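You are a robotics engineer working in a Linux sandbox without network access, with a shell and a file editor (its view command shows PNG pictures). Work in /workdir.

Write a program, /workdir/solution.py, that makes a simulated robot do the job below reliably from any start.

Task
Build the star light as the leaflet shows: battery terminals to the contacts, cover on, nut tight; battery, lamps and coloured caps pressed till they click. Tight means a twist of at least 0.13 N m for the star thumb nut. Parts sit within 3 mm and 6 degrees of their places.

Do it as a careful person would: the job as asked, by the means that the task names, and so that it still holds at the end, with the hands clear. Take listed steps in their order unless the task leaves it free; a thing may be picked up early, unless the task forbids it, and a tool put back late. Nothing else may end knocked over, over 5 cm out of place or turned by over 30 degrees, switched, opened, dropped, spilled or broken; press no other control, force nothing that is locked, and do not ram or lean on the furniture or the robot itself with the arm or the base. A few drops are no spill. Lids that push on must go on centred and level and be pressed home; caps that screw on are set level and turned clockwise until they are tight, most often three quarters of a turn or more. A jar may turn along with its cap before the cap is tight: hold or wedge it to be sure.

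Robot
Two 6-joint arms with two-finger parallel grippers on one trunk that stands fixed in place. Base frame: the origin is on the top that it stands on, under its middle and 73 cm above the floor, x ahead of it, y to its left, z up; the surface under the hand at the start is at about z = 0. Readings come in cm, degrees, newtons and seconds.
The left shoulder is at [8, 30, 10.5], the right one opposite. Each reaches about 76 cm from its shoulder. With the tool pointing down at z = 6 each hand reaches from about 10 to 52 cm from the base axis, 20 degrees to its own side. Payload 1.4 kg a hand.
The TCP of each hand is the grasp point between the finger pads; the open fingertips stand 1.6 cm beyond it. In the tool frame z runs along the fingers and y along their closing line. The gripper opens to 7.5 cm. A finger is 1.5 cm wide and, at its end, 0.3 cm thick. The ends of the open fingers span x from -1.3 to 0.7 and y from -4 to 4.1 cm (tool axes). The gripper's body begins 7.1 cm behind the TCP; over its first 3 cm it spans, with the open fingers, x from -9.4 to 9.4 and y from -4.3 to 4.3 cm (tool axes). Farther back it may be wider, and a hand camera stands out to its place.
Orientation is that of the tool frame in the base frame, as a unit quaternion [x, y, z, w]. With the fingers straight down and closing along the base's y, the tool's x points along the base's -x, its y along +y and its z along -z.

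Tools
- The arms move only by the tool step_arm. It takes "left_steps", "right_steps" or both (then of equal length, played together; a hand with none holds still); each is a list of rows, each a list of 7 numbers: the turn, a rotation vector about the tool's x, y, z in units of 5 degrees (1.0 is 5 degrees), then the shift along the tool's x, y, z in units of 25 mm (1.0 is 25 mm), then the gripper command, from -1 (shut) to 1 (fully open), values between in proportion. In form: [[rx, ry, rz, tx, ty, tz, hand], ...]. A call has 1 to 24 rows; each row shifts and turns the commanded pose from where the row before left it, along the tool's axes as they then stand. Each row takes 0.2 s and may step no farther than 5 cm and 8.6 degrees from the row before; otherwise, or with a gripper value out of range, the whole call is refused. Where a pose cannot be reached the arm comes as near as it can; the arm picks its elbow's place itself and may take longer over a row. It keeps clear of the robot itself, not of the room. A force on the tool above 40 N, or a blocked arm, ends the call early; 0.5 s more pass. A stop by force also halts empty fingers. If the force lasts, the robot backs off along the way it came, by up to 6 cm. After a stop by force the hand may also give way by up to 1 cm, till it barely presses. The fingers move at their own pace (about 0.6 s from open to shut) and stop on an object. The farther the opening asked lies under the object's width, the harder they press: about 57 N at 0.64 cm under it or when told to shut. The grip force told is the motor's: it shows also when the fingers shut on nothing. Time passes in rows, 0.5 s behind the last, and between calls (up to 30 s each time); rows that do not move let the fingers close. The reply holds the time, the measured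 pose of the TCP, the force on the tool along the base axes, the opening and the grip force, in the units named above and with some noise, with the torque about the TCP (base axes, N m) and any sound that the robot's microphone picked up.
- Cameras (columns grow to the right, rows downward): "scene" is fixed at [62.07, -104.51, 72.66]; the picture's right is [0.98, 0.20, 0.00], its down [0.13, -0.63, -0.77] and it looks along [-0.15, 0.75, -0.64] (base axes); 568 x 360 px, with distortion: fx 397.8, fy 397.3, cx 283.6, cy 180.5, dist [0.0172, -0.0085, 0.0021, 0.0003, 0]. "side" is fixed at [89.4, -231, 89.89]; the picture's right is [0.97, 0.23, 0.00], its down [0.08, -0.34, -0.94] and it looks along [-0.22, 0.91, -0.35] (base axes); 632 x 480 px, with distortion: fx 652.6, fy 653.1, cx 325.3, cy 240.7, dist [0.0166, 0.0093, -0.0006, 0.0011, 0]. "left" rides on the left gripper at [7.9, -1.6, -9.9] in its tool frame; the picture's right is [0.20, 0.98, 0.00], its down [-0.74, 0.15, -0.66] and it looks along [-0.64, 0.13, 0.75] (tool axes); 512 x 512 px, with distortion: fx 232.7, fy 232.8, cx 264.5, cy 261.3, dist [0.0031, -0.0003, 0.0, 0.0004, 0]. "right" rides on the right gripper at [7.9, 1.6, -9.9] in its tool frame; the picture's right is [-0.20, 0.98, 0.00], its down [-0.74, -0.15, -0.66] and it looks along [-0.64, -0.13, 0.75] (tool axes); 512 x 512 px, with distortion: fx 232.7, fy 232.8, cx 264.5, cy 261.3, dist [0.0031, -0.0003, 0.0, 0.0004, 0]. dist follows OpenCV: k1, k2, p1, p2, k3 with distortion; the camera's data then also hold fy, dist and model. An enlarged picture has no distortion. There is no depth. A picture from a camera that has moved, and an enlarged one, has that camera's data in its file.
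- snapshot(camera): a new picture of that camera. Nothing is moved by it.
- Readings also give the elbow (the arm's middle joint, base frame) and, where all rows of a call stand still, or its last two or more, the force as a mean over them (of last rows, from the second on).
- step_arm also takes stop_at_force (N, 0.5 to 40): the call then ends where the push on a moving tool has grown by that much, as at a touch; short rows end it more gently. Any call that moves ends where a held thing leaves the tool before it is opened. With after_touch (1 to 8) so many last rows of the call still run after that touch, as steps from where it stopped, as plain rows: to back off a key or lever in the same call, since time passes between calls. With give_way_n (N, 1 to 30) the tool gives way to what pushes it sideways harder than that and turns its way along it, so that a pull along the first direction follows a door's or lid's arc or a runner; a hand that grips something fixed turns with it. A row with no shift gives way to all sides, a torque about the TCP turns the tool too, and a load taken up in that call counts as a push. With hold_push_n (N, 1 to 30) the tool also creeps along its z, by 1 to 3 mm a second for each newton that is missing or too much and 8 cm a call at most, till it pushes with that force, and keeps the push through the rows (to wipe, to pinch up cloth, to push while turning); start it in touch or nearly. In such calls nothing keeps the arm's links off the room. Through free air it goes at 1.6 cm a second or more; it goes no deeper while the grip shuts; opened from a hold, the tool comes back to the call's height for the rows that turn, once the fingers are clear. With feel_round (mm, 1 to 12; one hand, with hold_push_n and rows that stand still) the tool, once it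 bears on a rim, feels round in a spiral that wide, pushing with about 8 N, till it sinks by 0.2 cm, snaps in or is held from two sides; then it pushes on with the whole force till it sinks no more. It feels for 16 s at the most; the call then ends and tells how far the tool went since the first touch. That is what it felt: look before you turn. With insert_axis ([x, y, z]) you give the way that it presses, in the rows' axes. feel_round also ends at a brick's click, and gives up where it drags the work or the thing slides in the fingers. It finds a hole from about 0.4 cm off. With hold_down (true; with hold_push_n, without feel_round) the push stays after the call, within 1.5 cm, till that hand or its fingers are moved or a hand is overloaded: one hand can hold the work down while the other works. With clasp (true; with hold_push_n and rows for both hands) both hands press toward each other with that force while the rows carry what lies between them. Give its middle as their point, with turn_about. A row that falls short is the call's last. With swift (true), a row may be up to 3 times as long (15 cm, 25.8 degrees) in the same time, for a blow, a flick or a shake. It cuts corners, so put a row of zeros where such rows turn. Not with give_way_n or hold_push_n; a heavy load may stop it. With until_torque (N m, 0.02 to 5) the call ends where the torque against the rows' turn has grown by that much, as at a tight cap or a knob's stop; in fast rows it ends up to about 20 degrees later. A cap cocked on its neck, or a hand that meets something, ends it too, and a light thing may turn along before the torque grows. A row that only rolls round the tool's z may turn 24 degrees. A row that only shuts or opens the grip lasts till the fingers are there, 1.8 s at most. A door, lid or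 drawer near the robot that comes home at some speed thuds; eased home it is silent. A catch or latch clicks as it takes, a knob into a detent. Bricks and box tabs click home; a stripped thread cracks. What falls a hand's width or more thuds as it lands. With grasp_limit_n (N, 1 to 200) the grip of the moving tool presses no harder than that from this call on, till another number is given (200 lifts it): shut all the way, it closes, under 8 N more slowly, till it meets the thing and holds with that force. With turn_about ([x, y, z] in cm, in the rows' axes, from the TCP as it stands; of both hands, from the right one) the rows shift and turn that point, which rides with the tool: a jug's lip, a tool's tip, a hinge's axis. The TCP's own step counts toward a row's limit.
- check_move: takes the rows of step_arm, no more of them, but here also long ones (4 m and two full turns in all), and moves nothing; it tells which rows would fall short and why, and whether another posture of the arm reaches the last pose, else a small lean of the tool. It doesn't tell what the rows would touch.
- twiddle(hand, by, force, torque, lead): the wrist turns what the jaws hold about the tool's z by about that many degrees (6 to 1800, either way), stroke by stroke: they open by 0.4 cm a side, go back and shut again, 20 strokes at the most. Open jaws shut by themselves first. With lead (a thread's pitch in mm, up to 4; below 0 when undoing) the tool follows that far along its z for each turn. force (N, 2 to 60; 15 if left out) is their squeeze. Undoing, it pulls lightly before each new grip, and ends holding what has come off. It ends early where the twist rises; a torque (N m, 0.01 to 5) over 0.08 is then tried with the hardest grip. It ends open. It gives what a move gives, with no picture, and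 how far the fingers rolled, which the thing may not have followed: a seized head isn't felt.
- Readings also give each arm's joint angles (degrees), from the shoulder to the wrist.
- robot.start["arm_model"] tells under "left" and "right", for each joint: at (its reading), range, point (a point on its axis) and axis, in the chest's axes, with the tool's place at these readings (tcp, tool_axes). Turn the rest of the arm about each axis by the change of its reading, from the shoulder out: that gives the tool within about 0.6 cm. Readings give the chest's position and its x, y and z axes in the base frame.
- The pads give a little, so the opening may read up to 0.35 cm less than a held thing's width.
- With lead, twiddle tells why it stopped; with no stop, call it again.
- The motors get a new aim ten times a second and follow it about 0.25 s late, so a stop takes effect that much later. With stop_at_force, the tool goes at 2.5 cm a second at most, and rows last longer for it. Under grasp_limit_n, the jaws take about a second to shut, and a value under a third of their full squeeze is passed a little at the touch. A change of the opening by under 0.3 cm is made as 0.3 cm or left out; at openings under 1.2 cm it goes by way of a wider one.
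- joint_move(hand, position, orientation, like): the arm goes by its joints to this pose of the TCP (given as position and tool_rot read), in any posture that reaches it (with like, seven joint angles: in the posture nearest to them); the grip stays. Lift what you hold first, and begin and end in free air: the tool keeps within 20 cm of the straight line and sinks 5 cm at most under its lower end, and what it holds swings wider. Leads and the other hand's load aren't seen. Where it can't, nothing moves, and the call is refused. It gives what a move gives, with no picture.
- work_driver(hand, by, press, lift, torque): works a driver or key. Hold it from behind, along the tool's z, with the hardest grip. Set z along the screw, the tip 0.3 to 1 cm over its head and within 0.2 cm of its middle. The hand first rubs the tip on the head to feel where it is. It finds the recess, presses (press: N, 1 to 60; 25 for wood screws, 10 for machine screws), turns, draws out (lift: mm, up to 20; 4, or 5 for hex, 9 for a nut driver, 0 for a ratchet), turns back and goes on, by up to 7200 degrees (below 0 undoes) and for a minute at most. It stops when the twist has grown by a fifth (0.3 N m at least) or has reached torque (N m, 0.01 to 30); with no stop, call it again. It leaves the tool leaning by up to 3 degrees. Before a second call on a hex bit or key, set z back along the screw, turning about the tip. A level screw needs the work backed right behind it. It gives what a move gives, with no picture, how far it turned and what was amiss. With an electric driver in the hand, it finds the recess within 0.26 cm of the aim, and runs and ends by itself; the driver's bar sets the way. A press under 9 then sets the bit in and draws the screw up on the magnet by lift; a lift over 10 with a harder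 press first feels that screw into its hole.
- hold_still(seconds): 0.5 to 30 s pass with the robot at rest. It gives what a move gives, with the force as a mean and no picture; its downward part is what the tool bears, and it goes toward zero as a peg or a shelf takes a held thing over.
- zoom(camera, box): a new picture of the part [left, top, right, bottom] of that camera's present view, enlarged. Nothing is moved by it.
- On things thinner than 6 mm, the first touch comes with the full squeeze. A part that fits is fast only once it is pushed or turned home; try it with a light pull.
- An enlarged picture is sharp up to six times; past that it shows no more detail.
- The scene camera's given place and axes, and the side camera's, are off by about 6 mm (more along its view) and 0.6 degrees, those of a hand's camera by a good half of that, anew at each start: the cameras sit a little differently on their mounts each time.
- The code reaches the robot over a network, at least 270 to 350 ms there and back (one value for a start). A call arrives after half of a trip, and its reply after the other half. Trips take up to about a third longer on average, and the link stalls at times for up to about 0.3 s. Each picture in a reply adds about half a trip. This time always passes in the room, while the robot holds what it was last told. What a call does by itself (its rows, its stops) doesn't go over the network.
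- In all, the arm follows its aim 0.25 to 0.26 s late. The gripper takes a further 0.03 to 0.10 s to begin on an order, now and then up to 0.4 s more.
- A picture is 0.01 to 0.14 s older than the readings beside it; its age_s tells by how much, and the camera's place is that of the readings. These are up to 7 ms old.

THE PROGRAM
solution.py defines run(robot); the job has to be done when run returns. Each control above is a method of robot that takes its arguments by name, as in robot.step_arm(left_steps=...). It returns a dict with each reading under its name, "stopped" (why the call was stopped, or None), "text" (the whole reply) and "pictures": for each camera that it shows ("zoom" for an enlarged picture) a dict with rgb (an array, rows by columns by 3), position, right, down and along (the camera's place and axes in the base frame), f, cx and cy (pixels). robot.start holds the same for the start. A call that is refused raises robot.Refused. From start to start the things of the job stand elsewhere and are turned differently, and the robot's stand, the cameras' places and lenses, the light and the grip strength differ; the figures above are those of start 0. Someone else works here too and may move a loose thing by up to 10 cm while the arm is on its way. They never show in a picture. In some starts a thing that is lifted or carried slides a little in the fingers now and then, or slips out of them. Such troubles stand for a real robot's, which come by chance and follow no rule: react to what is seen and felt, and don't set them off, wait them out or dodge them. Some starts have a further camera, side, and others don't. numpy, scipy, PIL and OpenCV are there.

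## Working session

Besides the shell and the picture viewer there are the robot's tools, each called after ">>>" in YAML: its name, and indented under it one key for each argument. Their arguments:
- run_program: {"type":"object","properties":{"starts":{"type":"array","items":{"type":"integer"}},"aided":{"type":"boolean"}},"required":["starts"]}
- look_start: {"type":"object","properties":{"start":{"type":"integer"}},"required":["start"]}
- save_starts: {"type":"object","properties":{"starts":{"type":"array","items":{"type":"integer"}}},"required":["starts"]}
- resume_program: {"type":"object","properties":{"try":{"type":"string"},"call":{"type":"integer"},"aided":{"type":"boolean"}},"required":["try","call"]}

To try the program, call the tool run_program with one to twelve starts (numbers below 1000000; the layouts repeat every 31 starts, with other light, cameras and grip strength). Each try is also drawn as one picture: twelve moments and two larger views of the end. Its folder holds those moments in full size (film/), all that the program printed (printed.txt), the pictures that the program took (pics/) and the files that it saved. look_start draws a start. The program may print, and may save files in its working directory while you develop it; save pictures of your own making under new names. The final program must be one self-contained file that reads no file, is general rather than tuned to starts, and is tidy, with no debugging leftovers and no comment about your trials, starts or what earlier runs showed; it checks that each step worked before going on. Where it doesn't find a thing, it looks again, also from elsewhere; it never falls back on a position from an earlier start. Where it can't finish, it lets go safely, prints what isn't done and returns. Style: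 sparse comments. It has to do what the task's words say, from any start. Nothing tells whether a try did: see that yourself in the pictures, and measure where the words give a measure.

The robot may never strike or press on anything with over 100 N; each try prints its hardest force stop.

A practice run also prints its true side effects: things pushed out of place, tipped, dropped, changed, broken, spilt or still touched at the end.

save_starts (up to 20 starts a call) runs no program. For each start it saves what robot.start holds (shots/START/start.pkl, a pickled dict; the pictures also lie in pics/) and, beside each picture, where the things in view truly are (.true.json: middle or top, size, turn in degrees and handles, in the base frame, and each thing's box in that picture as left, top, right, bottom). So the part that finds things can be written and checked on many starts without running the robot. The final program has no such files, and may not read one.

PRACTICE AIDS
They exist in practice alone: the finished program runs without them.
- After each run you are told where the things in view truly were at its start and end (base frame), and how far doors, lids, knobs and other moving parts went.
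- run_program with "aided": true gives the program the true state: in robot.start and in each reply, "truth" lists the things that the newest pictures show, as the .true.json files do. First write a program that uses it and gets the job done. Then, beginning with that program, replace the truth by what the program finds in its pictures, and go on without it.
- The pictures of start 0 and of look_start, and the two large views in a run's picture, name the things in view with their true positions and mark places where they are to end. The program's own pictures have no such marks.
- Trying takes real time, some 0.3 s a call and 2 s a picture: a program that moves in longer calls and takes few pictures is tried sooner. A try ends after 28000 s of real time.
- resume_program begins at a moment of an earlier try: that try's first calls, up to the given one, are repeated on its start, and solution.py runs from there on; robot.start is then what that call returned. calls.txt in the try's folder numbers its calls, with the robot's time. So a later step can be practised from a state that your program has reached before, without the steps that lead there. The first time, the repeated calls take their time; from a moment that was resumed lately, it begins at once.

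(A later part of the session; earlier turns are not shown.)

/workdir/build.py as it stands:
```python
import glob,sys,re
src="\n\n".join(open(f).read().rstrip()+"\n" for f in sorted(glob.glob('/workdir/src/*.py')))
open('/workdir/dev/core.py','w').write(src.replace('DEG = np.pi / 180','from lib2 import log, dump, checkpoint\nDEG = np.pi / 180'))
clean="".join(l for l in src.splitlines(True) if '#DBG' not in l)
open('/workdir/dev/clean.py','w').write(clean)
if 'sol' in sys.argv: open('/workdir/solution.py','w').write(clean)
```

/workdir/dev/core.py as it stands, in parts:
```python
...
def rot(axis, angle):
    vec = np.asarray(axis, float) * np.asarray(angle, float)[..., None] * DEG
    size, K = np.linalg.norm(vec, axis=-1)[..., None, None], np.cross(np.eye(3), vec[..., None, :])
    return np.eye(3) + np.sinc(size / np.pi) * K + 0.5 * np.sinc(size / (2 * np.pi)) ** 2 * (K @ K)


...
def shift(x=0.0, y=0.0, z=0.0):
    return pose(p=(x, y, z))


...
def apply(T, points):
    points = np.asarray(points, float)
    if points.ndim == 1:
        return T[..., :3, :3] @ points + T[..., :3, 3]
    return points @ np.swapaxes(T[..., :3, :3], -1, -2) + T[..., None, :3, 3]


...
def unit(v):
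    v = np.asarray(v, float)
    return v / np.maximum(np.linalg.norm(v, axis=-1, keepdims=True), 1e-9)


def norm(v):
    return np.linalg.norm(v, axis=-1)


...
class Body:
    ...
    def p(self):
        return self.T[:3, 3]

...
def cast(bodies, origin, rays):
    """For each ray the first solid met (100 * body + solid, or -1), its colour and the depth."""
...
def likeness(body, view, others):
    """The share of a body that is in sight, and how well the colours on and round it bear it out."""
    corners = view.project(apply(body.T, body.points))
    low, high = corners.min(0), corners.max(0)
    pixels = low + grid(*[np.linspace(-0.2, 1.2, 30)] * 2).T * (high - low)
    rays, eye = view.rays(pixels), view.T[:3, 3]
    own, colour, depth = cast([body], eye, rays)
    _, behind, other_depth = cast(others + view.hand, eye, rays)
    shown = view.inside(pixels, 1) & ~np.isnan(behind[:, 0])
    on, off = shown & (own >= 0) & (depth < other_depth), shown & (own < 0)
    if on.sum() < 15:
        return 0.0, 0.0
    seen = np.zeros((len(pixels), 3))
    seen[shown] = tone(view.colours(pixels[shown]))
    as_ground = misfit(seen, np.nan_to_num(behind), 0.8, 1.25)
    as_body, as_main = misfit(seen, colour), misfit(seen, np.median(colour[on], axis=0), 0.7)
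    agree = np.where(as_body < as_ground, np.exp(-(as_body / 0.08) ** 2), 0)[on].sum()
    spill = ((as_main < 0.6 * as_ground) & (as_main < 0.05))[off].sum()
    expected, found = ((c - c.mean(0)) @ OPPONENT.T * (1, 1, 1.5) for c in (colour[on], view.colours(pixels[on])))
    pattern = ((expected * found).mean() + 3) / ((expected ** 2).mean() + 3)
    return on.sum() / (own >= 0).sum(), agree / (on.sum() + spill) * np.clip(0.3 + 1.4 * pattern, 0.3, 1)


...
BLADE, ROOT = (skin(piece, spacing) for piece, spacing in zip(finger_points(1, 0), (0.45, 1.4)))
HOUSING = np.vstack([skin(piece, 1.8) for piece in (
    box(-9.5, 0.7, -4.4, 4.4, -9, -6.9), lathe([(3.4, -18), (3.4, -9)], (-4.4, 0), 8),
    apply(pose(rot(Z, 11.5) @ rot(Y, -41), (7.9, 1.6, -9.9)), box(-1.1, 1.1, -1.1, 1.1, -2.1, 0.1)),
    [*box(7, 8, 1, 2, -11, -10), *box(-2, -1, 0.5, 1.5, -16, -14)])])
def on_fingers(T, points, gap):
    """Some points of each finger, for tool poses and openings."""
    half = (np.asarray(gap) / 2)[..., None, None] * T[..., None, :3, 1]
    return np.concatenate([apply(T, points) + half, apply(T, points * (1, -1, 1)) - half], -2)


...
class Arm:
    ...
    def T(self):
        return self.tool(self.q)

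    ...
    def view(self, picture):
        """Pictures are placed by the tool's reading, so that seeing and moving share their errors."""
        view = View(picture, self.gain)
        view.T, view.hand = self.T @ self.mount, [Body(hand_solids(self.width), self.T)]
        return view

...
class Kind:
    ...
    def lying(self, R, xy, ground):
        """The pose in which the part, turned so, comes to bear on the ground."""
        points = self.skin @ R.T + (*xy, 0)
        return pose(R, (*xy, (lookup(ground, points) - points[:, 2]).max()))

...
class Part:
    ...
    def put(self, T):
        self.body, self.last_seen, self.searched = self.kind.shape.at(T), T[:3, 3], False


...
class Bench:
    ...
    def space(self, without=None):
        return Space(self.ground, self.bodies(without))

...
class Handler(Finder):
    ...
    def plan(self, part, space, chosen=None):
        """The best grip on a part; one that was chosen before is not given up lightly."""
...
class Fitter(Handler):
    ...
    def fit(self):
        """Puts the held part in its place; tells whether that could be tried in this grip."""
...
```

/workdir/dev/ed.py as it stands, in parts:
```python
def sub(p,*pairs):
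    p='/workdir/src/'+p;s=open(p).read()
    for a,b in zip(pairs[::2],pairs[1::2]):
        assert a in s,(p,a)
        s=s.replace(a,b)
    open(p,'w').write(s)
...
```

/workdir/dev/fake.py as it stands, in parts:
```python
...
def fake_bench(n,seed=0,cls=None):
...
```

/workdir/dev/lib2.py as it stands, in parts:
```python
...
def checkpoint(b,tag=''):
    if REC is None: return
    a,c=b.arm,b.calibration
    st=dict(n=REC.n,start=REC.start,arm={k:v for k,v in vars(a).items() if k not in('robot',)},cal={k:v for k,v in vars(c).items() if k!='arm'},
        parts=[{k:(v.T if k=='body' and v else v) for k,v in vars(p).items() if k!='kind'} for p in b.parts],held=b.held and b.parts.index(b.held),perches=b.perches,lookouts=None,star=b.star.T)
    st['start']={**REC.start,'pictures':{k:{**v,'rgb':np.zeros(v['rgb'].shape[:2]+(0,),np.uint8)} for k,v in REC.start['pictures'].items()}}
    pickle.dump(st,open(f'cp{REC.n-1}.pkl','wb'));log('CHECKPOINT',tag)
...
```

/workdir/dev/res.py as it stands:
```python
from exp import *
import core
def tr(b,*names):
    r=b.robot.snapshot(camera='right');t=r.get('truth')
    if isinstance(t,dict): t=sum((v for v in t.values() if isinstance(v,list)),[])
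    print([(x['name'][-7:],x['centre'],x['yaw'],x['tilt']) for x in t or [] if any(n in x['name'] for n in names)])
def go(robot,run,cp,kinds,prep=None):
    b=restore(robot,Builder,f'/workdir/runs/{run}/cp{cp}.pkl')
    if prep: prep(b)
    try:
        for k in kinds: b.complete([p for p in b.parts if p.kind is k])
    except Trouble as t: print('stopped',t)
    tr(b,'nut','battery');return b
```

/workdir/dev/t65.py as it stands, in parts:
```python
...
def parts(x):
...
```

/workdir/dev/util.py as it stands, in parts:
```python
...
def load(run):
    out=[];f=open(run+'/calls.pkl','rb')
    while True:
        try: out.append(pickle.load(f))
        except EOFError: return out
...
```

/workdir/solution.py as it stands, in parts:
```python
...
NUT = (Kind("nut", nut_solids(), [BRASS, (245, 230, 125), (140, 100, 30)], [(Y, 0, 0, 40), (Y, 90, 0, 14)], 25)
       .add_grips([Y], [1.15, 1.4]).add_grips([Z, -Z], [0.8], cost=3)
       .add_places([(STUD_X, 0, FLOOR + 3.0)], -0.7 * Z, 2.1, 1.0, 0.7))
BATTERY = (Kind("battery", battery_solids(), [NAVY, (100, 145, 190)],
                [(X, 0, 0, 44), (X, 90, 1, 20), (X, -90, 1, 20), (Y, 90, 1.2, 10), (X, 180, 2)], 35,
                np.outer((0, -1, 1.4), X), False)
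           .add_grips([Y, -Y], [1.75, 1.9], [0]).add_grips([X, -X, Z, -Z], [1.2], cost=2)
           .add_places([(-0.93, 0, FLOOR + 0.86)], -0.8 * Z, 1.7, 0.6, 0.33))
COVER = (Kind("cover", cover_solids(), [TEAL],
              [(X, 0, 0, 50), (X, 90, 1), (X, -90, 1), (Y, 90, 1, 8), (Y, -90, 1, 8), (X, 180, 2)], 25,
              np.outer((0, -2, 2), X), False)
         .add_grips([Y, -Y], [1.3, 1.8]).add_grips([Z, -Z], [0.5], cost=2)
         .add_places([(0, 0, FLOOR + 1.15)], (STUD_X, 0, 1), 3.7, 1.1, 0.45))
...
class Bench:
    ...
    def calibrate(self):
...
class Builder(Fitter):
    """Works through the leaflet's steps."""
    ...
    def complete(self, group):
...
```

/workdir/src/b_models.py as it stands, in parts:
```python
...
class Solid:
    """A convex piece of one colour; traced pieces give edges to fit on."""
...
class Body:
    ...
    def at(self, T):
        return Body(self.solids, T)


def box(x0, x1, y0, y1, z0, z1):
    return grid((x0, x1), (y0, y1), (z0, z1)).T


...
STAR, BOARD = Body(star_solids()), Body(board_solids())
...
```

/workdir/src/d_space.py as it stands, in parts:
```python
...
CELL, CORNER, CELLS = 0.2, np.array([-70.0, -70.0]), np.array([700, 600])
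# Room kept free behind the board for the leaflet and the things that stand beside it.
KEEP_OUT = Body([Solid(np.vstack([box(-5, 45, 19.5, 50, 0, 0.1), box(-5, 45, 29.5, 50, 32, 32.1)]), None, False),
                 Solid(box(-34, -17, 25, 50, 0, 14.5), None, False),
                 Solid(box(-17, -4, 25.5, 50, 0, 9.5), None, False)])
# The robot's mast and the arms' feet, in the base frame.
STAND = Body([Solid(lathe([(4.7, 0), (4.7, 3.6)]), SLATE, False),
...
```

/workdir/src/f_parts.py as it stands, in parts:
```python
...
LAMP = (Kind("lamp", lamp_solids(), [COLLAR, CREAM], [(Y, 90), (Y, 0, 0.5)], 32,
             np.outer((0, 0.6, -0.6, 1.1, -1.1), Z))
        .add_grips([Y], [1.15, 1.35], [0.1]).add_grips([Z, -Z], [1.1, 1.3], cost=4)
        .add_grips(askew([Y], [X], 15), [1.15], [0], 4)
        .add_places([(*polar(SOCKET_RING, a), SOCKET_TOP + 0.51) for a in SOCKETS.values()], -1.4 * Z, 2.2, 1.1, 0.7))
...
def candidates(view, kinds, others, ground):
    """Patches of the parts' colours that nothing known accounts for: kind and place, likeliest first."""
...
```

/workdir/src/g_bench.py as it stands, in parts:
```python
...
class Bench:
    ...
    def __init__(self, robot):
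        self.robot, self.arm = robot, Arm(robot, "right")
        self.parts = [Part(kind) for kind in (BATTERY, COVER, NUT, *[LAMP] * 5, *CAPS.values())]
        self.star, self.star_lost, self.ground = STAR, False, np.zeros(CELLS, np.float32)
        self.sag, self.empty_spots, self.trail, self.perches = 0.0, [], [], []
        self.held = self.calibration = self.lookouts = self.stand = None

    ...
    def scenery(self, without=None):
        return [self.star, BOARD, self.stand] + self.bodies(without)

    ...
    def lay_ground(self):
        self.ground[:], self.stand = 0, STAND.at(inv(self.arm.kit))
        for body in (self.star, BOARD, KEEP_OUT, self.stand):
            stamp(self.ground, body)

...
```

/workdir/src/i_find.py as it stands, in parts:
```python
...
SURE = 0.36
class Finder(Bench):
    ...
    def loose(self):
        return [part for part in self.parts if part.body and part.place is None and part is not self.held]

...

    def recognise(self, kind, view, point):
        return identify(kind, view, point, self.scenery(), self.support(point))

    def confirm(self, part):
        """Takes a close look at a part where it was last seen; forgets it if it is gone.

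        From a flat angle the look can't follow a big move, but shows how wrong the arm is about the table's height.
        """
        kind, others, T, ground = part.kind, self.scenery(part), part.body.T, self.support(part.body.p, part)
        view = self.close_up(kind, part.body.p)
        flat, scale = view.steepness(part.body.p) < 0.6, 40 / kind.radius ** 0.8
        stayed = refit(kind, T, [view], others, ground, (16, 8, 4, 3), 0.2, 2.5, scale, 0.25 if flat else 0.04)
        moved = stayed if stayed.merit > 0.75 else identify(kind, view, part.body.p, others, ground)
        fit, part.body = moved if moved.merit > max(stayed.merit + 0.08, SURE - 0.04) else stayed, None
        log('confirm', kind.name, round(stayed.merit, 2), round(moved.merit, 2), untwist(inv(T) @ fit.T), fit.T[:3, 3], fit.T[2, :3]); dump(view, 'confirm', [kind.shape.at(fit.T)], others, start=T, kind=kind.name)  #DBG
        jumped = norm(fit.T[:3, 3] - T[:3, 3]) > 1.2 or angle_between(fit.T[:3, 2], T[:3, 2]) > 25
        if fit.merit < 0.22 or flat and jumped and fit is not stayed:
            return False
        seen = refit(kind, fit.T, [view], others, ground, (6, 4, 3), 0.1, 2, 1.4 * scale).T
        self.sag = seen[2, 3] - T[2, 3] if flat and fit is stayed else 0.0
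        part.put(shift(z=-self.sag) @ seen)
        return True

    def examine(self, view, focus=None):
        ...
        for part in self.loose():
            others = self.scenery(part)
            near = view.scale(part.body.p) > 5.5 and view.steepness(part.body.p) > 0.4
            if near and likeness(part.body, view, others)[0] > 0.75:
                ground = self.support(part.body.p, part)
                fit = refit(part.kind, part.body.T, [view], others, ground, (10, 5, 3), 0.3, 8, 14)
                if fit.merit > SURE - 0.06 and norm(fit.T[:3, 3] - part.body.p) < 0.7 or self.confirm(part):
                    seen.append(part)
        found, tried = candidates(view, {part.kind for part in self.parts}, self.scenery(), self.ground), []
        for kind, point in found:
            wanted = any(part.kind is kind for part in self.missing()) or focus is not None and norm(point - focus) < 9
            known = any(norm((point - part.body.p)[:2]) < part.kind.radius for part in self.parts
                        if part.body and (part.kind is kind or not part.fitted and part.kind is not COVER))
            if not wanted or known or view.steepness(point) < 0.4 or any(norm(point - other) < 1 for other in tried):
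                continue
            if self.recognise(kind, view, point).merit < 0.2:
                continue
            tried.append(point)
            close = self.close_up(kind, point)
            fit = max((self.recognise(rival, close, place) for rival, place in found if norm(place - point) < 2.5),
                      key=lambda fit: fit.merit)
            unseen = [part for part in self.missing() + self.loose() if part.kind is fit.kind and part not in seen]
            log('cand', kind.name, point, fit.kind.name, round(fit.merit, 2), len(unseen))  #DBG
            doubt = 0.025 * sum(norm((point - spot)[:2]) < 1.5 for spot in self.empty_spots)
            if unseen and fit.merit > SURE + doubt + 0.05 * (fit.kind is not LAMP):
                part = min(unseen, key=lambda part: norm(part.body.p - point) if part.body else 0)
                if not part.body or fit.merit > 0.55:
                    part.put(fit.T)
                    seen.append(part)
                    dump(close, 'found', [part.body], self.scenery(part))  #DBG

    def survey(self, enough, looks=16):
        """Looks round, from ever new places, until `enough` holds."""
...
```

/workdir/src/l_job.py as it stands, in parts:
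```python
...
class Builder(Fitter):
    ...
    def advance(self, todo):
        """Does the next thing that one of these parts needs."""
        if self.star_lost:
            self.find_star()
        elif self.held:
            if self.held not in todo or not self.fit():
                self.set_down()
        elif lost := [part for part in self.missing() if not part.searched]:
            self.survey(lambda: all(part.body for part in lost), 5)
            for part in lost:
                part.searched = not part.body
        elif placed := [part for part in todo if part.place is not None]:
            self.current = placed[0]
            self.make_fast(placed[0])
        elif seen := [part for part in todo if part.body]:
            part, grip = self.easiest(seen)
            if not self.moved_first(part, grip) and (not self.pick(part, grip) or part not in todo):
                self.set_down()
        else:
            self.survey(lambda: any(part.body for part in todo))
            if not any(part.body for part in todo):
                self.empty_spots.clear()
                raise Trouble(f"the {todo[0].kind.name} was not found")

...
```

```bash
cd /workdir && cat src/e_arm.py
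```

```text
# --------------------------------------------------------------------- arm

FULL_OPEN, GIVE = 7.5, 0.027
PADS, TIPS = 1.1 * Z, 1.6 * Z
CORNERS = np.vstack([grid((-9.5, -4.4, 0.7), (-4.4, 0, 4.4), (-7,)).T, (8.5, 1.6, -10.5)])
FINGER = np.vstack([skin(piece, spacing) for piece, spacing in zip(finger_points(1, 0), (1.2, 2.5))])


class Trouble(Exception):
    """A step did not go as planned."""


class Arm:
    """One arm. Its poses and joint angles are the true ones, in the kit's frame, as far as calibrated."""

    def __init__(self, robot, side):
        self.robot, self.side, self.reply = robot, side, robot.start
        self.base = np.array([6, 30 if side == "left" else -30, 10.5])
        self.told_mount = inv(self.told) @ camera_pose(robot.start["pictures"][side])
        self.kit, self.mount, self.flex = np.eye(4), self.told_mount, np.zeros((2, 6))
        self.opening, self.heard, self.gain, self.at_rest = self.width, "", np.ones(3), False

    def reading(self, name):
        return np.array(self.reply[f"{self.side}_{name}"], float)

    @property
    def told(self):
        return pose(Rotation.from_quat(self.reading("tool_rot")).as_matrix(), self.reading("position"))

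    @property
    def width(self):
        return float(self.reading("grip_width"))

    @property
    def q(self):
        return bent(inverse(self.base, self.told, stretch=True), self.flex)

    @property
    def T(self):
        return self.tool(self.q)

    def motor_joints(self, q):
        guess = 2 * q - bent(q, self.flex)
        return guess + q - bent(guess, self.flex)

    def tool(self, q):
        return inv(self.kit) @ forward(self.base, q)[0]

    def links(self, q):
        return apply(inv(self.kit), forward(self.base, q)[1])

    def joints(self, T, stretch=False):
        return inverse(self.base, self.kit @ T, stretch)

    def leeway(self, q):
        """Degrees to the nearest joint's end; nearness to the robot's mast or the arm's own foot counts alike."""
        T, links = forward(self.base, q)
        hand = np.maximum(np.abs(apply(T, CORNERS) - self.base) - (0, 0, 8), 0)
        room = np.minimum(norm(links[..., 1:, :2]).min(-1) - 9.7, norm(hand).min(-1) - 7.7)
        return np.minimum(leeway(2 * q - bent(q, self.flex)), 4 * np.nan_to_num(room))

    def admits(self, q, gap):
        """The robot keeps the fingers, by the motors' readings, off a box round its foot and a disc round its mast."""
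        fingers = on_fingers(forward(self.base, self.motor_joints(q))[0], FINGER, gap)
        foot = np.abs(fingers - self.base * (1, 1, 0)) - (3.6, 10, 6.1)
        disc = np.stack([norm(fingers[..., :2]) - 4.5, np.abs(fingers[..., 2] - 2.8) - 0.8], -1)
        return np.min([norm(np.maximum(beyond, 0)).min(-1) for beyond in (foot, disc)], 0) > 1.15

    def line(self, A, B):
        return self.joints(blend(A, B, np.linspace(0, 1, int(norm(B[:3, 3] - A[:3, 3]) / 0.5) + 3)), True)

    def way_up(self, T):
        """Upwards, as nearly as the fingers can slide off a part; close by the mast, away from it as well."""
        off = (apply(T, TIPS) - inv(self.kit)[:3, 3]) * (1, 1, 0)
        up = Z + 0.7 * unit(off) * (norm(off) < 8)
        return unit(up - up @ T[:3, 1] * T[:3, 1])

    def raised(self, T, height, up=Z):
        """Postures from a pose upwards, the tool leaning outwards as far as the joints need it."""
        across = rot(Z, self.joints(T, True)[0] - heading(self.kit[:3, 0])) @ Y
        heights = np.linspace(0, height, int(height / 0.5) + 2)
        q = self.joints(pose(rot(across, -np.arange(50.0)) @ T[:3, :3], T[:3, 3] + heights[:, None, None] * up), True)
        slack = np.minimum(self.leeway(q), min(self.leeway(q[0, 0]), 0.5) - 0.05)
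        return q[np.arange(len(q)), slack.round(2).argmax(1)]

    def call(self, control, **arguments):
        try:
            reply = getattr(self.robot, control)(**arguments)
        except self.robot.Refused as refusal:
            raise Trouble(f"{control} was refused: {refusal}") from refusal
        self.heard += str(reply.get("heard", ""))
        return reply

    def send(self, steps, **options):
        """Plays steps (shift and turn in the tool's axes); returns why they were stopped, if they were."""
        grip = float(np.clip(2 * self.opening / FULL_OPEN - 1, -1, 1))
        rows = [[*map(float, np.r_[step[3:] / 5, step[:3] / 2.5]), grip] for step in np.asarray(steps, float)]
        for first in range(0, len(rows), 24):
            self.reply = self.call("step_arm", **{f"{self.side}_steps": rows[first:first + 24]}, **options)
            self.at_rest = False
            if stopped := self.reply.get("stopped"):
                return stopped
        return None

    def rest(self):
        """Waits for the wrist, which creeps on after a move, and reads the pose anew."""
        if not self.at_rest:
            self.reply, self.at_rest = self.call("hold_still", seconds=0.5), True

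    def follow(self, path, speed=4.4, **options):
        """Follows a path of joint angles from where the arm is, easing in and out; speed in cm a row."""
        path = self.motor_joints(np.vstack([self.q, path]))
        poses = forward(self.base, path)[0]
        steps = untwist(inv(poses[:-1]) @ poses[1:])
        time = np.r_[0, np.cumsum(np.maximum(norm(steps[:, :3]) / speed, norm(steps[:, 3:]) / 7.8) + 1e-6)]
        n = int(np.ceil(time[-1] + min(time[-1], 1.7)))
        pace = np.minimum(np.minimum(np.arange(1, n + 1), np.arange(n, 0, -1)) / 2.5, 1)
        marks = np.r_[0, np.cumsum(pace)] / pace.sum() * time[-1]
        poses = forward(self.base, np.array([np.interp(marks, time, a) for a in path.T]).T)[0]
        return self.send(untwist(inv(poses[:-1]) @ poses[1:]), **options)

    def go(self, T, speed=2.0, **options):
        return self.follow(self.line(self.T, T)[1:], speed, **options)

    def aim(self, T, point, **options):
        """Takes a point of the tool to where it is at the pose T; a turn within the wrist's play is left out."""
        now = self.T
        if norm(untwist(inv(now) @ T)[3:]) < 1.3:
            T = pose(now[:3, :3], apply(T, point) - now[:3, :3] @ point)
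        return self.go(T, **options)

    def dip(self, T, point, depth, **options):
        """Takes a point of the tool down through its place at the pose T and `depth` beyond.

        The wrist, whose joints have the most play, stays at rest, and the way down is made by the shoulder alone.
        """
        goal, joint = apply(T, point), np.eye(6)

        def swung(height):
            q = self.q + np.outer(np.linspace(-3, 3, 121), joint[1])
            return q[np.abs(apply(self.tool(q), point)[:, 2] - height).argmin()]

        self.rest()
        for _ in range(6):
            miss = (apply(self.tool(swung(goal[2])), point) - goal) * (1, 1, 0)
            log('  dip', miss, self.miss(T, point)[2].round(2))  #DBG
            if norm(miss) < 0.045:
                break
            per_degree = apply(self.tool(self.q + joint[:3]), point) - apply(self.T, point)
            if stopped := self.follow(self.q - np.linalg.solve(per_degree.T, miss) @ joint[:3], 0.12, **options):
                return stopped
        return self.follow(swung(goal[2] - depth), 0.3, **options)

    def miss(self, T, point):
        return apply(self.T, point) - apply(T, point)

    def set_opening(self, opening, **options):
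        self.opening = opening
        return self.send(np.zeros((1, 6)), **options)

    def push(self, force, rows=6, slide=(0, 0, 0), **options):
        """Presses straight down, however the tool is tilted."""
        step, down = np.r_[slide @ self.T[:3, :3] / rows, 0, 0, 0], [float(c) for c in -self.T[2, :3]]
        return self.send([step] * rows, hold_push_n=force, insert_axis=down, **options)

    def height_over(self, T, point):
        """How far a point of the tool stands above its place at the pose T, allowing for the arm's give."""
        return self.miss(T, point)[2] + GIVE * max(self.reading("ft_force")[2], 0)

    def view(self, picture):
        """Pictures are placed by the tool's reading, so that seeing and moving share their errors."""
        view = View(picture, self.gain)
        view.T, view.hand = self.T @ self.mount, [Body(hand_solids(self.width), self.T)]
        return view

    def snapshot(self):
        self.rest()
        return self.view(self.call("snapshot", camera=self.side)["pictures"][self.side])

    def zoom(self, point, span):
        """An enlarged picture of about `span` cm round a point."""
        self.rest()
        whole = self.robot.start["pictures"][self.side]
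        local = apply(inv(self.T @ self.mount), point)
        size, depth = np.array(whole["rgb"].shape[1::-1]), max(local[2], 1.0)
        half = np.clip(whole["f"] * span / depth / 2, size.min() / 12, size.min() / 2)
        middle = np.clip(local[:2] / depth * whole["f"] + (whole["cx"], whole["cy"]), half, size - half)
        corners = [int(c) for c in np.r_[middle - half, middle - half] + np.array([0, 0, 2, 2]) * int(half)]
        return self.view(self.call("zoom", camera=self.side, box=corners)["pictures"]["zoom"])


class Calibration:
    """Finds the joints' offsets and sag, the camera's mount and the kit's pose from pictures of kit and fingers."""

    SAG = np.array([0, 0.01, 0.011, 0.036, 0.04, 0])
    SPREAD = np.r_[1.5, 1, 1.5, 2.5, 2.5, 2, SAG / 2 + 1e-4, [0.5] * 3, [0.4] * 3, 3, 3, 0.5, 0.6, 0.6, 3]
    NOISE = np.array([0.06] * 3 + [0.13] * 3)

    def __init__(self, arm, kit):
        self.arm, self.sights, self.tips, self.mat, self.x = arm, [], [], [], np.zeros(24)
        self.first = arm.kit = pose(rot(Z, heading(kit[:3, 0])), (*kit[:2, 3], 0))

    def add(self, view, others=()):
        """Learns from a picture if it shows enough of the kit, and corrects that picture's pose."""
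        if len(self.sights) < 3:
            sigma, reaches = [1, 1, 1, 3, 3, 3], (60, 40, 24, 12, 6, 4, 3)
        else:
            sigma, reaches = [0.25] * 3 + [0.5] * 3, (12, 6, 4, 3)
        fit = Fit(KIT, [view], list(others), sigma, view.T, reaches)
        if fit.support < 0.45 or fit.count < 120:
            return False
        cover = np.linalg.inv(fit.information + 1e-3 * np.eye(6)) + np.diag(self.NOISE ** 2)
        told = inverse(self.arm.base, self.arm.told, stretch=True)
        self.sights.append((told, inv(fit.T) @ view.T, np.linalg.cholesky(np.linalg.inv(cover))))
        view.move(inv(fit.T))
        self.add_fingers(view)
        self.x = least_squares(self.errors, self.x, loss="soft_l1", f_scale=2).x
        self.arm.flex, self.arm.mount, self.arm.kit = self.unpack(self.x)
        if len(self.sights) <= 6:
            self.mat.extend(mat_colours(view) / self.arm.gain)
            self.arm.gain = MAT / np.median(self.mat, axis=0) if len(self.mat) > 50 else self.arm.gain
        return True

    def add_fingers(self, view):
        fingers, bare = Body(fingertip_solids(self.arm.width), view.hand[0].T), copy.copy(view)
        bare.hand = []
        fit = Fit(fingers, [bare], [KIT], [0.4] * 3 + [1e-3] * 3, view.T, (12, 6, 4, 3), step=2)
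        log('fingers', round(fit.support, 2), fit.count, apply(inv(view.T) @ fit.T, TIPS))  #DBG
        if fit.support > 0.4:
            self.tips.append(unit(apply(inv(view.T) @ fit.T, TIPS)))

    def unpack(self, x):
        x = x * self.SPREAD
        return (x[:6], self.SAG + x[6:12]), self.arm.told_mount @ twist(x[12:18]), self.first @ twist(x[18:])

    def errors(self, x):
        flex, mount, kit = self.unpack(x)
        told, seen, weights = (np.array(column) for column in zip(*self.sights))
        errors = untwist(inv(forward(self.arm.base, bent(told, flex))[0] @ mount) @ kit @ seen)
        tips = (unit(apply(inv(mount), TIPS)) - np.median(self.tips, axis=0)) / (0.002, 0.005, 1) if self.tips else []
        return np.r_[np.einsum("ni,nij->nj", errors, weights).ravel(), tips, x]
```

```bash
cd /workdir && sed -n 574,586p runs/046_start231/log.txt | cut -c1-190; echo; sed -n 530,542p runs/054_start502/log.txt | cut -c1-190; echo; sed -n 448,460p runs/057_start715/log.txt | cut -c1-190; grep -n "KEEP_OUT" src/*.py
```

```text
[812 1505s]    SOUND heard snap
[812 1505s]   press 24 [-0.24  8.46  8.11] [-4.1 -1.8 24.3] 0.0
[813 1506s]   pressed [-0.07 -0.17 -0.01]
[818 1510s] sight 0.88 328 [ 0.03  0.1  -0.12 -0.31  0.03  0.04]
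[818 1510s] sits red cap 0.78 0.68 [-0.   -0.    0.05 -1.24  1.05  0.2 ]
[818 1510s] CHECKPOINT ['pink cap']
[818 1510s] CHOOSE green cap [25.6]
[821 1519s] confirm green cap 0.62 0.45 [ 0.28 -0.3  -0.82  0.52  0.02 -0.01] [43.6   8.78  1.61] [-1.    0.    0.01]
[822 1522s]    STOP step_arm stopped in row 2 (right hand): the force on the tool passed its limit at 40 N (the readings are from after the stop); the commanded pose is now the measured one
[822 1522s]   over [0.3  0.23 0.42] [ 7.  -0.5  0.5] [ -9.79  81.12  24.28   5.67  80.59 -90.84] 3
[823 1524s]    STOP step_arm stopped in row 1 (right hand): the force on the tool changed by as much as was asked; the commanded pose now lies on the row's line, as far along as the tool got
[823 1524s]   over [ 0.03  0.03 -0.83] [ 7.4 -1.  -0.8] [ -9.78  81.53  24.16   7.49  80.63 -90.26] 3
[824 1526s]   touch [ 0.32  0.27 -1.14] [-7.5  1.3  2.8] [ -9.75  82.44  25.     3.68  80.63 -90.43]

[748 1480s]    STOP step_arm stopped in row 3 (right hand): it sank and bears again, or is held from two sides; the commanded pose is now the measured one
[748 1480s]   felt [0.32 0.1  0.11] 0.14 [-2.6  4.5  1. ]
[750 1483s] CHECKPOINT ['red cap']
[754 1488s] sight 0.79 772 [ 0.15  0.12 -0.04 -0.08 -0.33 -0.09]
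[754 1488s] sits blue cap 0.71 0.55 [-0.01  0.01  0.16 -0.9   1.17 -0.41]
[755 1491s]   lower 1.3 [ 0.01 -0.    1.46] [-0.28 -0.01 -0.19] [0.1 0.  1.6]
[756 1492s]   lower 0.5 [-0.08  0.05  0.63] [-0.37 -0.15  0.04] [ 0.7 -1.2  1.6]
[757 1493s]   lower+ [-0.06  0.04  0.45] [-0.37 -0.15  0.18]
[758 1495s]    STOP step_arm stopped in row 6 (right hand): the force on the tool passed its limit at 40 N (the readings are from after the stop); the commanded pose is now the measured one
[758 1495s]    SOUND heard snap
[759 1497s]   pressed [-0.03 -0.13 -0.08]
[764 1500s] sight 0.76 827 [ 0.1   0.03 -0.06 -0.14 -0.25  0.01]
[764 1500s] sits blue cap 0.72 0.56 [ 0.02 -0.01  0.08 -0.55  0.85 -0.04]

[653 1337s]   lower 1.3 [-0.08  0.04  1.67] [-0.45 -0.69  0.53] [-0.6 -0.4  1.4]
[654 1338s]   lower 0.5 [0.07 0.04 0.5 ] [-0.07 -0.84  0.58] [0.  0.3 2. ]
[655 1340s]   lower+ [0.   0.05 0.34] [-0.07 -0.84  0.58]
[656 1342s]   press 10 [8.47 3.04 6.92] [-2.7 -3.3 11.5] 0.0
[657 1344s]   press 17 [8.44 3.07 6.77] [ 0.  -5.7 18.3] 0.0
[658 1346s]   press 24 [8.42 3.07 6.6 ] [-4.3 -7.9 23.8] 0.0
[659 1348s]   press 30 [8.3  2.96 5.95] [-6.4 -9.7 28.6] 0.0
[660 1350s]   press 30 [8.25 2.98 5.91] [ -4.8 -10.8  33.1] 0.0
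[661 1351s]    STOP step_arm stopped in row 3 (right hand): the force on the tool passed its limit at 40 N (the readings are from after the stop); the commanded pose is now the measured one
[661 1351s]   pressed [-0.2   0.32 -0.11]
[666 1355s] sight 0.78 814 [-0.07  0.36 -0.14 -0.37  0.17  0.74]
[666 1355s] sits lamp 0.75 0.93 [-0.01  0.03  0.21 -0.03 -0.05  0.23]
[666 1355s] TROUBLE the lamp is not home
src/d_space.py:5:KEEP_OUT = Body([Solid(np.vstack([box(-5, 45, 19.5, 50, 0, 0.1), box(-5, 45, 29.5, 50, 32, 32.1)]), None, False),
src/f_parts.py:231:    expected = cast([KEEP_OUT] + others + view.hand, eye, view.rays(coarse))[1]
src/g_bench.py:117:        for body in (self.star, BOARD, KEEP_OUT, self.stand):
```

```bash
cd /workdir && cat dev/fake.py && python3 - <<'E'
import sys; sys.path.insert(0,'/workdir/dev')
from ed import *
sub('d_space.py','''# Room kept free behind the board for the leaflet and the things that stand beside it.
KEEP_OUT = Body([Solid(np.vstack([box(-5, 45, 19.5, 50, 0, 0.1), box(-5, 45, 29.5, 50, 32, 32.1)]), None, False),
                 Solid(box(-34, -17, 25, 50, 0, 14.5), None, False),
                 Solid(box(-17, -4, 25.5, 50, 0, 9.5), None, False)])
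''','''# Room kept free behind the board for the leaflet and the jar, and for the paper bag, which may be brushed at need.
KEEP_OUT = Body([Solid(np.vstack([box(-5, 45, 19.5, 50, 0, 0.1), box(-5, 45, 29.5, 50, 32, 32.1)]), None, False),
                 Solid(box(-14, -4, 25.5, 50, 0, 9.5), None, False)])
BAG, BAG_GIVE = Body([Solid(box(-34, -14, 25, 45, 0, 9.5), None, False),
                      Solid(box(-34, -17, 25, 45, 0, 14.5), None, False)]), 4.5
''')
sub('f_parts.py','cast([KEEP_OUT] + others + view.hand,','cast(others + view.hand,')
sub('g_bench.py','(self.star, BOARD, KEEP_OUT, self.stand)','(self.star, BOARD, KEEP_OUT, self.bag, self.stand)',
 'self.star, self.star_lost, self.ground = STAR, False, np.zeros(CELLS, np.float32)','self.star, self.star_lost, self.bag, self.ground = STAR, False, BAG, np.zeros(CELLS, np.float32)')
sub('i_find.py','''        found, tried = candidates(view, {part.kind for part in self.parts}, self.scenery(), self.ground), []
''','''        kinds, tried = {part.kind for part in self.parts}, []
        found = candidates(view, kinds, [KEEP_OUT, self.bag] + self.scenery(), self.ground)
''','''    def recognise(self, kind, view, point):
''','''    def mind_bag(self, back=0.0):
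        """The room kept for the bag begins some way behind any part that has rolled up to it."""
        rolled = [y - 22 for x, y, _ in (part.body.p for part in self.loose()) if -36 < x < -12]
        self.bag = BAG.at(shift(y=min(max([back, *rolled]), BAG_GIVE)))
        self.lay_ground()

    def is_placed(self, fit, view):
        """Whether a fit has caught a part that is in its place already."""
        eye = view.T[:3, 3]
        return any(norm(np.cross(part.body.p + 0.5 * Z - eye, unit(fit.T[:3, 3] - eye))) < 1.6
                   for part in self.parts if part.kind is fit.kind and part.place is not None)

    def recognise(self, kind, view, point):
''','if fit.merit < 0.22 or flat and jumped and fit is not stayed:','if fit.merit < 0.22 or flat and jumped and fit is not stayed or self.is_placed(fit, view):',
'if unseen and fit.merit > SURE + doubt + 0.05 * (fit.kind is not LAMP):','if unseen and fit.merit > SURE + doubt + 0.05 * (fit.kind is not LAMP) and not self.is_placed(fit, close):')
sub('l_job.py','''        """Does the next thing that one of these parts needs."""
''','''        """Does the next thing that one of these parts needs."""
        self.mind_bag()
''','''            self.survey(lambda: any(part.body for part in todo))
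''','''            self.mind_bag(BAG_GIVE)
            self.survey(lambda: any(part.body for part in todo))
''')
E
python3 build.py; sed -n 1,60p src/b_models.py
```

```text
from util import *
class FakeRobot:
    def __init__(s,n): s.start=pickle.load(open(f'/workdir/shots/{n}/start.pkl','rb'))
LAY=pickle.load(open('/workdir/dev/layouts.pkl','rb'))
def fake_bench(n,seed=0,cls=None):
    b=(cls or Bench)(FakeRobot(n));K=b.arm.kit=true_kit(f'start{n}');b.lay_ground();rng=np.random.default_rng(seed);b.parts=[]
    for t in LAY[n]:
        k=kind_of(t['name']);p=apply(inv(K),np.array(t['centre']));part=Part(k);yaw=t['yaw']+45
        if k.is_round: R=rot(Z,yaw+rng.choice([90,-90]))@rot(Y,t['tilt'])
        else: R=rot(Z,yaw)
        if t['tilt'] not in (0,90):
            d=terrain(b.ground,p[:2],k.radius+.3)[1]
            if d is not None: R=rot(Z,heading(d)+180*(t['tilt']<90))@rot(Y,t['tilt']) if k.is_round else rot(np.cross(Z,d),t['tilt'])@R
        part.body=k.shape.at(pose(R,p));b.parts.append(part)
    return b
# ------------------------------------------------------------------ models

# Colours as they look once the mat is balanced to MAT.
MAT, WOOD, GOLD, WHITE = (115, 125, 128), (215, 190, 135), (185, 155, 65), (220, 220, 205)
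GREY, SLATE, BLACK, METAL = (135, 137, 137), (110, 108, 103), (50, 50, 50), (141, 143, 145)
COLLAR, CREAM, BRASS = (215, 219, 217), (218, 217, 185), (186, 154, 68)
TEAL, NAVY, BAND = (77, 172, 172), (45, 105, 148), (210, 180, 65)
CAP_COLOURS = {"red": (209, 67, 58), "green": (86, 169, 89), "yellow": (224, 197, 67),
               "blue": (69, 123, 193), "pink": (208, 129, 159)}

# The kit's frame lies under the star's middle, x towards the stud, y away from the label.
BOARD_TOP, FLOOR, WALL_TOP, SOCKET_TOP, STUD_TOP = 0.9, 2.5, 3.15, 3.71, 5.7
STUD_X, SOCKET_RING = 2.8, 8.84
# The leaflet's view from above: direction of each colour's socket.
SOCKETS = {"red": 90, "green": 18, "yellow": -54, "blue": -126, "pink": 162}


class Solid:
    """A convex piece of one colour; traced pieces give edges to fit on."""

    def __init__(self, points, colour, traced=True):
        self.points, self.colour, self.traced = np.array(points, float), colour, traced
        hull = ConvexHull(self.points)
        self.planes = np.unique(hull.equations.round(6), axis=0)
        edges = np.array([(*np.delete(corners, k), i, j)
                          for i, corners in enumerate(hull.simplices) for k, j in enumerate(hull.neighbors[i])
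                          if j > i and hull.equations[i, :3] @ hull.equations[j, :3] < 0.9999])
        self.ends, self.sides = edges[:, :2], hull.equations[edges[:, 2:]]
        self.middle = self.points.mean(0)
        self.radius = norm(self.points - self.middle).max()


class Body:
    def __init__(self, solids, T=np.eye(4)):
        self.solids, self.T = solids, T

    @property
    def p(self):
        return self.T[:3, 3]

    @cached_property
    def points(self):
        return np.vstack([s.points for s in self.solids])

    def at(self, T):
        return Body(self.solids, T)


def box(x0, x1, y0, y1, z0, z1):
    return grid((x0, x1), (y0, y1), (z0, z1)).T


def lathe(profile, at=(0, 0), sides=24):
    a = np.arange(sides) * 2 * np.pi / sides
    return np.vstack([np.c_[at[0] + r * np.cos(a), at[1] + r * np.sin(a), np.full(sides, z)] for r, z in profile])


def polar(radius, angle):
    return radius * np.array([np.cos(angle * DEG), np.sin(angle * DEG)])
```

```bash
cd /workdir && cat > dev/t112.py <<'E'
from fake import *
import time
b=fake_bench(6,cls=Builder)
b.parts=[Part(LAMP)];p=b.parts[0]
b.arm.reply=dict(b.arm.reply)
for x,y in ((-23.4,25.0),(-19,24.3),(-28,24.3),(-31,25.5),(-23,23),(-15,24.5)):
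    for yaw in (0,180,20,90):
        p.put(LAMP.lying(rot(Z,yaw)@rot(Y,90),(x,y),0*b.ground));b.mind_bag();t=time.time()
        g=b.plan(p,b.space(p))
        if np.isfinite(g.cost):
            H=apply(g.T,np.vstack([HOUSING,on_fingers(np.eye(4),ROOT,g.opening)]));H=H[(H[:,2]<13.1)&(H[:,0]<-17.5)&(H[:,0]>-31)]
            print(x,y,yaw,'cost',round(g.cost,1),'w',round(g.width,2),'open',round(g.opening,2),'z',g.T[:3,2].round(2),'x',g.T[:3,0].round(2),'beyond',(H[:,1].max()-y).round(1) if len(H) else None,round(time.time()-t))
        else: print(x,y,yaw,'none')
E
cd dev && time python3 t112.py
```

```text
-23.4 25.0 0 cost 21.3 w 1.58 open 2.58 z [-0.04  0.4  -0.91] x [ 1.    0.   -0.04] beyond 1.3 4
-23.4 25.0 180 cost 21.3 w 1.58 open 2.58 z [-0.04  0.4  -0.91] x [ 1.    0.   -0.04] beyond 1.3 3
-23.4 25.0 20 cost 18.7 w 1.57 open 2.02 z [-0.12  0.32 -0.94] x [ 0.94  0.34 -0.  ] beyond 1.8 3
-23.4 25.0 90 cost 24.6 w 1.57 open 2.27 z [-0.07  0.67 -0.74] x [-0.05 -0.75 -0.66] beyond 2.1 3
-19 24.3 0 cost 18.8 w 1.57 open 2.02 z [-0.    0.34 -0.94] x [ 1.  0. -0.] beyond 1.7 3
-19 24.3 180 cost 19.2 w 1.57 open 2.02 z [-0.    0.34 -0.94] x [ 1. -0. -0.] beyond 1.7 3
-19 24.3 20 cost 19.0 w 1.57 open 2.02 z [-0.12  0.32 -0.94] x [ 0.94  0.34 -0.  ] beyond 1.8 3
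-19 24.3 90 cost 23.7 w 1.59 open 2.59 z [-0.02  0.71 -0.71] x [ 0.02 -0.71 -0.71] beyond 0.8 3
-28 24.3 0 cost 19.2 w 1.57 open 2.02 z [ 0.    0.34 -0.94] x [-1.  0. -0.] beyond 1.7 3
-28 24.3 180 cost 18.9 w 1.57 open 2.02 z [ 0.    0.34 -0.94] x [-1.  0. -0.] beyond 1.7 3
-28 24.3 20 cost 19.0 w 1.57 open 2.02 z [-0.12  0.32 -0.94] x [ 0.94  0.34 -0.  ] beyond 1.8 3
-28 24.3 90 cost 23.9 w 1.58 open 3.18 z [ 0.02  0.68 -0.74] x [ 0.01 -0.74 -0.68] beyond 1.4 3
-31 25.5 0 cost 23.4 w 1.61 open 3.21 z [-0.09  0.4  -0.91] x [-0.99  0.02  0.11] beyond 1.7 3
-31 25.5 180 cost 23.4 w 1.61 open 3.21 z [-0.09  0.4  -0.91] x [-0.99  0.02  0.11] beyond 1.7 2
-31 25.5 20 cost 22.2 w 1.58 open 2.58 z [-0.09  0.4  -0.91] x [0.94 0.34 0.06] beyond 0.5 3
-31 25.5 90 cost 23.2 w 1.75 open 2.75 z [ 0.25  0.72 -0.65] x [-0.08 -0.65 -0.76] beyond 0.9 2
-23 23 0 cost 18.2 w 1.57 open 2.02 z [-0.    0.34 -0.94] x [ 1.  0. -0.] beyond 1.7 3
-23 23 180 cost 18.1 w 1.57 open 2.02 z [ 0.    0.34 -0.94] x [-1.  0. -0.] beyond 1.7 3
-23 23 20 cost 18.3 w 1.57 open 2.02 z [-0.12  0.32 -0.94] x [ 0.94  0.34 -0.  ] beyond 1.8 2
-23 23 90 cost 20.2 w 1.58 open 3.18 z [-0.07  0.74 -0.67] x [-0.06 -0.67 -0.74] beyond 1.5 2
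-15 24.5 0 cost 22.9 w 1.74 open 2.74 z [ 0.15  0.35 -0.92] x [0.96 0.15 0.22] beyond 1.6 3
-15 24.5 180 cost 22.9 w 1.74 open 2.74 z [ 0.15  0.35 -0.92] x [0.96 0.15 0.22] beyond 1.6 3
-15 24.5 20 cost 20.5 w 1.58 open 2.58 z [ 0.29  0.33 -0.9 ] x [0.9  0.22 0.37] beyond 1.9 2
-15 24.5 90 cost 26.8 w 1.61 open 2.31 z [ 0.03  0.71 -0.71] x [ 0.09 -0.71 -0.7 ] beyond 0.8 3
real	1m7.601s
user	1m3.673s
sys	0m3.783s
```

>>> save_starts:
  starts: [843]

```text
shots/843: start.pkl, pics/000_scene.true.json, pics/000_right.true.json, pics/000_left.true.json, pics/000_side.true.json
```

```bash
cd /workdir && cat > dev/res843.py <<'E'
import sys,pickle; sys.path.insert(0,'/workdir/dev')
from res import *
def run(robot):
    first=robot.start; r=Rec(robot); r.start=pickle.load(open('/workdir/shots/843/start.pkl','rb'))
    b=r.bench=Builder(r); b.arm.reply=first; b.arm.opening=b.arm.width
    places=[BATTERY.places[0],COVER.places[0],NUT.places[0]]+[LAMP.places[k] for k in (0,1,3,4)]
    for p,pl in zip(b.parts,places): p.place,p.fitted=pl,True; p.put(pl)
    b.calibrate(); b.parts[7].last_seen=np.array([-22,22,.8]); checkpoint(b,'ready')
    try: b.complete(b.parts[3:8])
    except Trouble as t: print('stopped',t)
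    print([p.fitted for p in b.parts])
E
cp dev/res843.py solution.py
```

```text
(no output)
```

>>> resume_program:
  try: "073_start843"
  call: 563

```text
start 843: the program ran to its end; ended at 1397 s after 116 calls; force stops 0; side effects: none; picture: runs/075_start843/film.png
truly, at the start (base frame, cm): star battery cover middle [24.1, 7.0, 2.1], turned 116.0 degrees; block battery middle [13.3, -12.0, 1.4], turned 151.0 degrees; star thumb nut middle [25.0, -3.0, 1.6], turned 138.0 degrees; push-in lamp middle [12.6, -4.5, 1.7], turned -59.0 degrees; red lamp cap middle [63.3, -57.8, 1.9], turned 15.0 degrees; push-in lamp middle [25.0, 17.4, 0.8], turned -35.0 degrees; green lamp cap middle [71.2, -31.6, 2.8], turned -125.0 degrees; push-in lamp middle [20.7, -14.1, 1.7], turned -81.0 degrees; yellow lamp cap middle [65.6, -39.8, 2.8], turned 65.0 degrees; push-in lamp middle [31.3, 3.7, 1.7], turned -32.0 degrees; blue lamp cap middle [47.2, -41.3, 2.8], turned 32.0 degrees; push-in lamp middle [41.4, 11.5, 0.8], turned -175.0 degrees; pink lamp cap middle [61.3, -31.2, 2.8], turned -70.0 degrees; kraft party bag middle [45.4, 22.5, 6.0]; star light case middle [43.6, -17.2, 3.3], turned -45.0 degrees; star light kit board middle [43.3, -17.5, 1.1], turned -45.0 degrees
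truly, at the end (base frame, cm): star battery cover middle [42.6, -18.2, 3.6], turned -45.0 degrees; block battery middle [42.0, -17.6, 3.4], turned -46.0 degrees; star thumb nut middle [44.6, -20.2, 5.5], turned -70.0 degrees; push-in lamp middle [33.9, -19.7, 4.2], turned 137.0 degrees; red lamp cap middle [63.3, -57.8, 1.9], turned 15.0 degrees; push-in lamp middle [38.6, -10.4, 4.2], turned -88.0 degrees; green lamp cap middle [71.2, -31.6, 2.8], turned -125.0 degrees; push-in lamp middle [50.5, -22.2, 4.2], turned -78.0 degrees; yellow lamp cap middle [65.6, -39.8, 2.8], turned 66.0 degrees; push-in lamp middle [48.8, -12.0, 4.2], turned -17.0 degrees; blue lamp cap middle [47.3, -41.3, 2.8], turned 32.0 degrees; push-in lamp middle [41.3, -26.9, 4.2], turned 92.0 degrees; pink lamp cap middle [61.3, -31.2, 2.8], turned -70.0 degrees; star light case middle [43.7, -17.2, 3.3], turned -45.0 degrees; star light kit board middle [43.4, -17.4, 1.1], turned -45.0 degrees; favour box middle [10.5, 58.2, 3.3], turned 50.0 degrees
[True, True, True, True, True, True, True, True, False, False, False, False, False]
```

```bash
cd /workdir; ./L 075_start843 "ready" 190 | grep -v "lower\|CHECKP\|fingers\| dip " | head -60; python3 build.py sol && python3 dev/lint.py | head -5 | cut -c1-200; awk 'length>120{print FILENAME": "FNR": "length}' solution.py
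```

```text
[25 1210s] survey [ 18. 15.45 101.33 58.29 47.55 64.34] ['lamp', 'red cap', 'green cap', 'yellow cap', 'blue cap', 'pink cap']
[28 1216s] survey [-15.49 28.75 60.09 60.84 89.89 45.03] ['lamp', 'red cap', 'green cap', 'yellow cap', 'blue cap', 'pink cap']
[29 1216s] cand red cap [ 41.19 -13.17 2.37] red cap 0.74 1
[30 1216s] cand yellow cap [31. 0.98 2.37] yellow cap 0.91 1
[31 1216s] cand pink cap [22.42 4.58 2.37] pink cap 0.95 1
[32 1216s] cand green cap [29.87 11.08 2.37] green cap 0.72 1
[33 1216s] cand blue cap [ 18.96 -12.89 2.37] blue cap 0.93 1
[36 1250s] survey [ 51.64 38.11 46.52 80.15 90.5 -14.13] ['lamp']
[39 1257s] survey [ 80.53 29.35 75.88 79.15 125.08 -70.39] ['lamp']
[42 1261s] survey [ 94.01 35.65 66.13 81.35 125.22 -72.72] ['lamp']
[45 1266s] survey [ 94.01 35.65 66.13 81.35 125.22 -72.72] ['lamp']
[46 1266s] cand lamp [-23.33 24.08 1.67] lamp 0.55 1
[46 1266s] CHOOSE lamp [24.47]
[51 1282s] confirm lamp 0.28 0.31 [ 0. 0.18 -0.19 -0.71 -0.06 0. ] [-23.37 24.89 0.77] [-1. -0. 0.]
[51 1282s] plan lamp 22.7 open 2.64 width 1.64 False tool z [-0.04 0.36 -0.93] y [0.28 0.9 0.33] [ 0.16 0.2 0.1 0.01 0.02 -0.07]
[58 1297s] at grip [-0.1 -0.39 -0.46] [ 0.17 -0.01 0.38] [4.9 5.6 2.8]
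[59 1300s] deep [-0.11 -0.41 -0.56] [1.8 1.3 5.6]
[61 1303s] deep [-0.16 -0.18 -0.65] [-2.4 -4.7 2.4]
[62 1304s] closed 1.4 1.64 28.7 [-0.11 0.03 -0.57]
[63 1306s] set down lamp 3.3 [-25. -3. 1.68] [-1. 0. 0.] [ 0.18 0.06 -0.98] [-0.94 -0.34 0. ]
[69 1321s] CHOOSE lamp [4.27]
[74 1330s] confirm lamp 0.75 0.75 [ 0.27 0.24 0.05 -0.41 0.03 -0.01] [-24.96 -3.24 1.42] [-1. -0. -0.]
[74 1330s] plan lamp 2.9 open 3.17 width 1.57 True tool z [ 0.66 0.25 -0.71] y [-0.35 0.94 0. ] [ 0.04 -0.26 -0.04 -0.37 -0.06 -0.37]
[80 1340s] at grip [ 0.01 0.06 -0.07] [ 0.01 -0.04 0.29] [-1. 2.8 3. ]
[81 1342s] closed 1.44 1.57 30.2 [ 0.15 -0.06 -0.06]
[82 1344s] bring lamp [1.24 3.34] [-0.35 0.61 -0.71]
[86 1352s] in hand lamp 0.54 0.56 [-0.05 0.05 0.04 0.05 0.35 0. ] at [-0.1 0.05 1.29]
[88 1352s] sight 0.86 802 [-0.1 0.14 -0.01 0.14 -0.11 0.04]
[95 1363s] sink 0.6 [-0.08 0.01 0.77] 0.8 [ 0.1 -0.5 1. ]
[96 1364s] dipped [-0.03 0.02 0.21] 0.25 [-0.6 0.7 1.6]
[97 1366s] sunk [-0.06 0.08 0.14] 0.28 [ 0. -5. 4.9]
[103 1375s] sight 0.76 743 [-0.12 0.09 -0.18 -0.02 0.06 0.25]
[103 1375s] sits lamp 0.72 0.82 [-0.02 0.01 0.18 0.02 -0.36 -0.08]
[103 1375s] raised 0.19
[108 1382s] at grip [ 0. -0.09 0.05] [-0.07 0.36 0.26] [ 0.8 -0.6 1.9]
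[109 1384s] closed 1.44 1.57 28.6 [ 0.04 -0.2 -0.06]
[110 1386s] press 10 [ 5.13 -7.26 5.33] [ 3.8 0. 10.3] 1.44
[111 1388s] press 17 [ 5.03 -7.23 5.2 ] [ 3.1 -0.8 18.1] 1.44
[112 1391s] press 24 [ 4.89 -7.3 5. ] [ 3.4 -0.6 22.8] 1.44
[113 1393s] SOUND heard snap
[113 1393s] press 30 [ 4.89 -7.34 4.65] [ 1.2 -1.4 28.1] 1.44
['    return np.concatenate([rgb[..., ::2] / total - 1 / 3, 0.06 * np.log(total)], -1)', '    light = np.log(8 + view.rgb[..., :2].mean(-1))', '            size = np.log(stats[k, cv2.CC_STAT_AREA] / v
```

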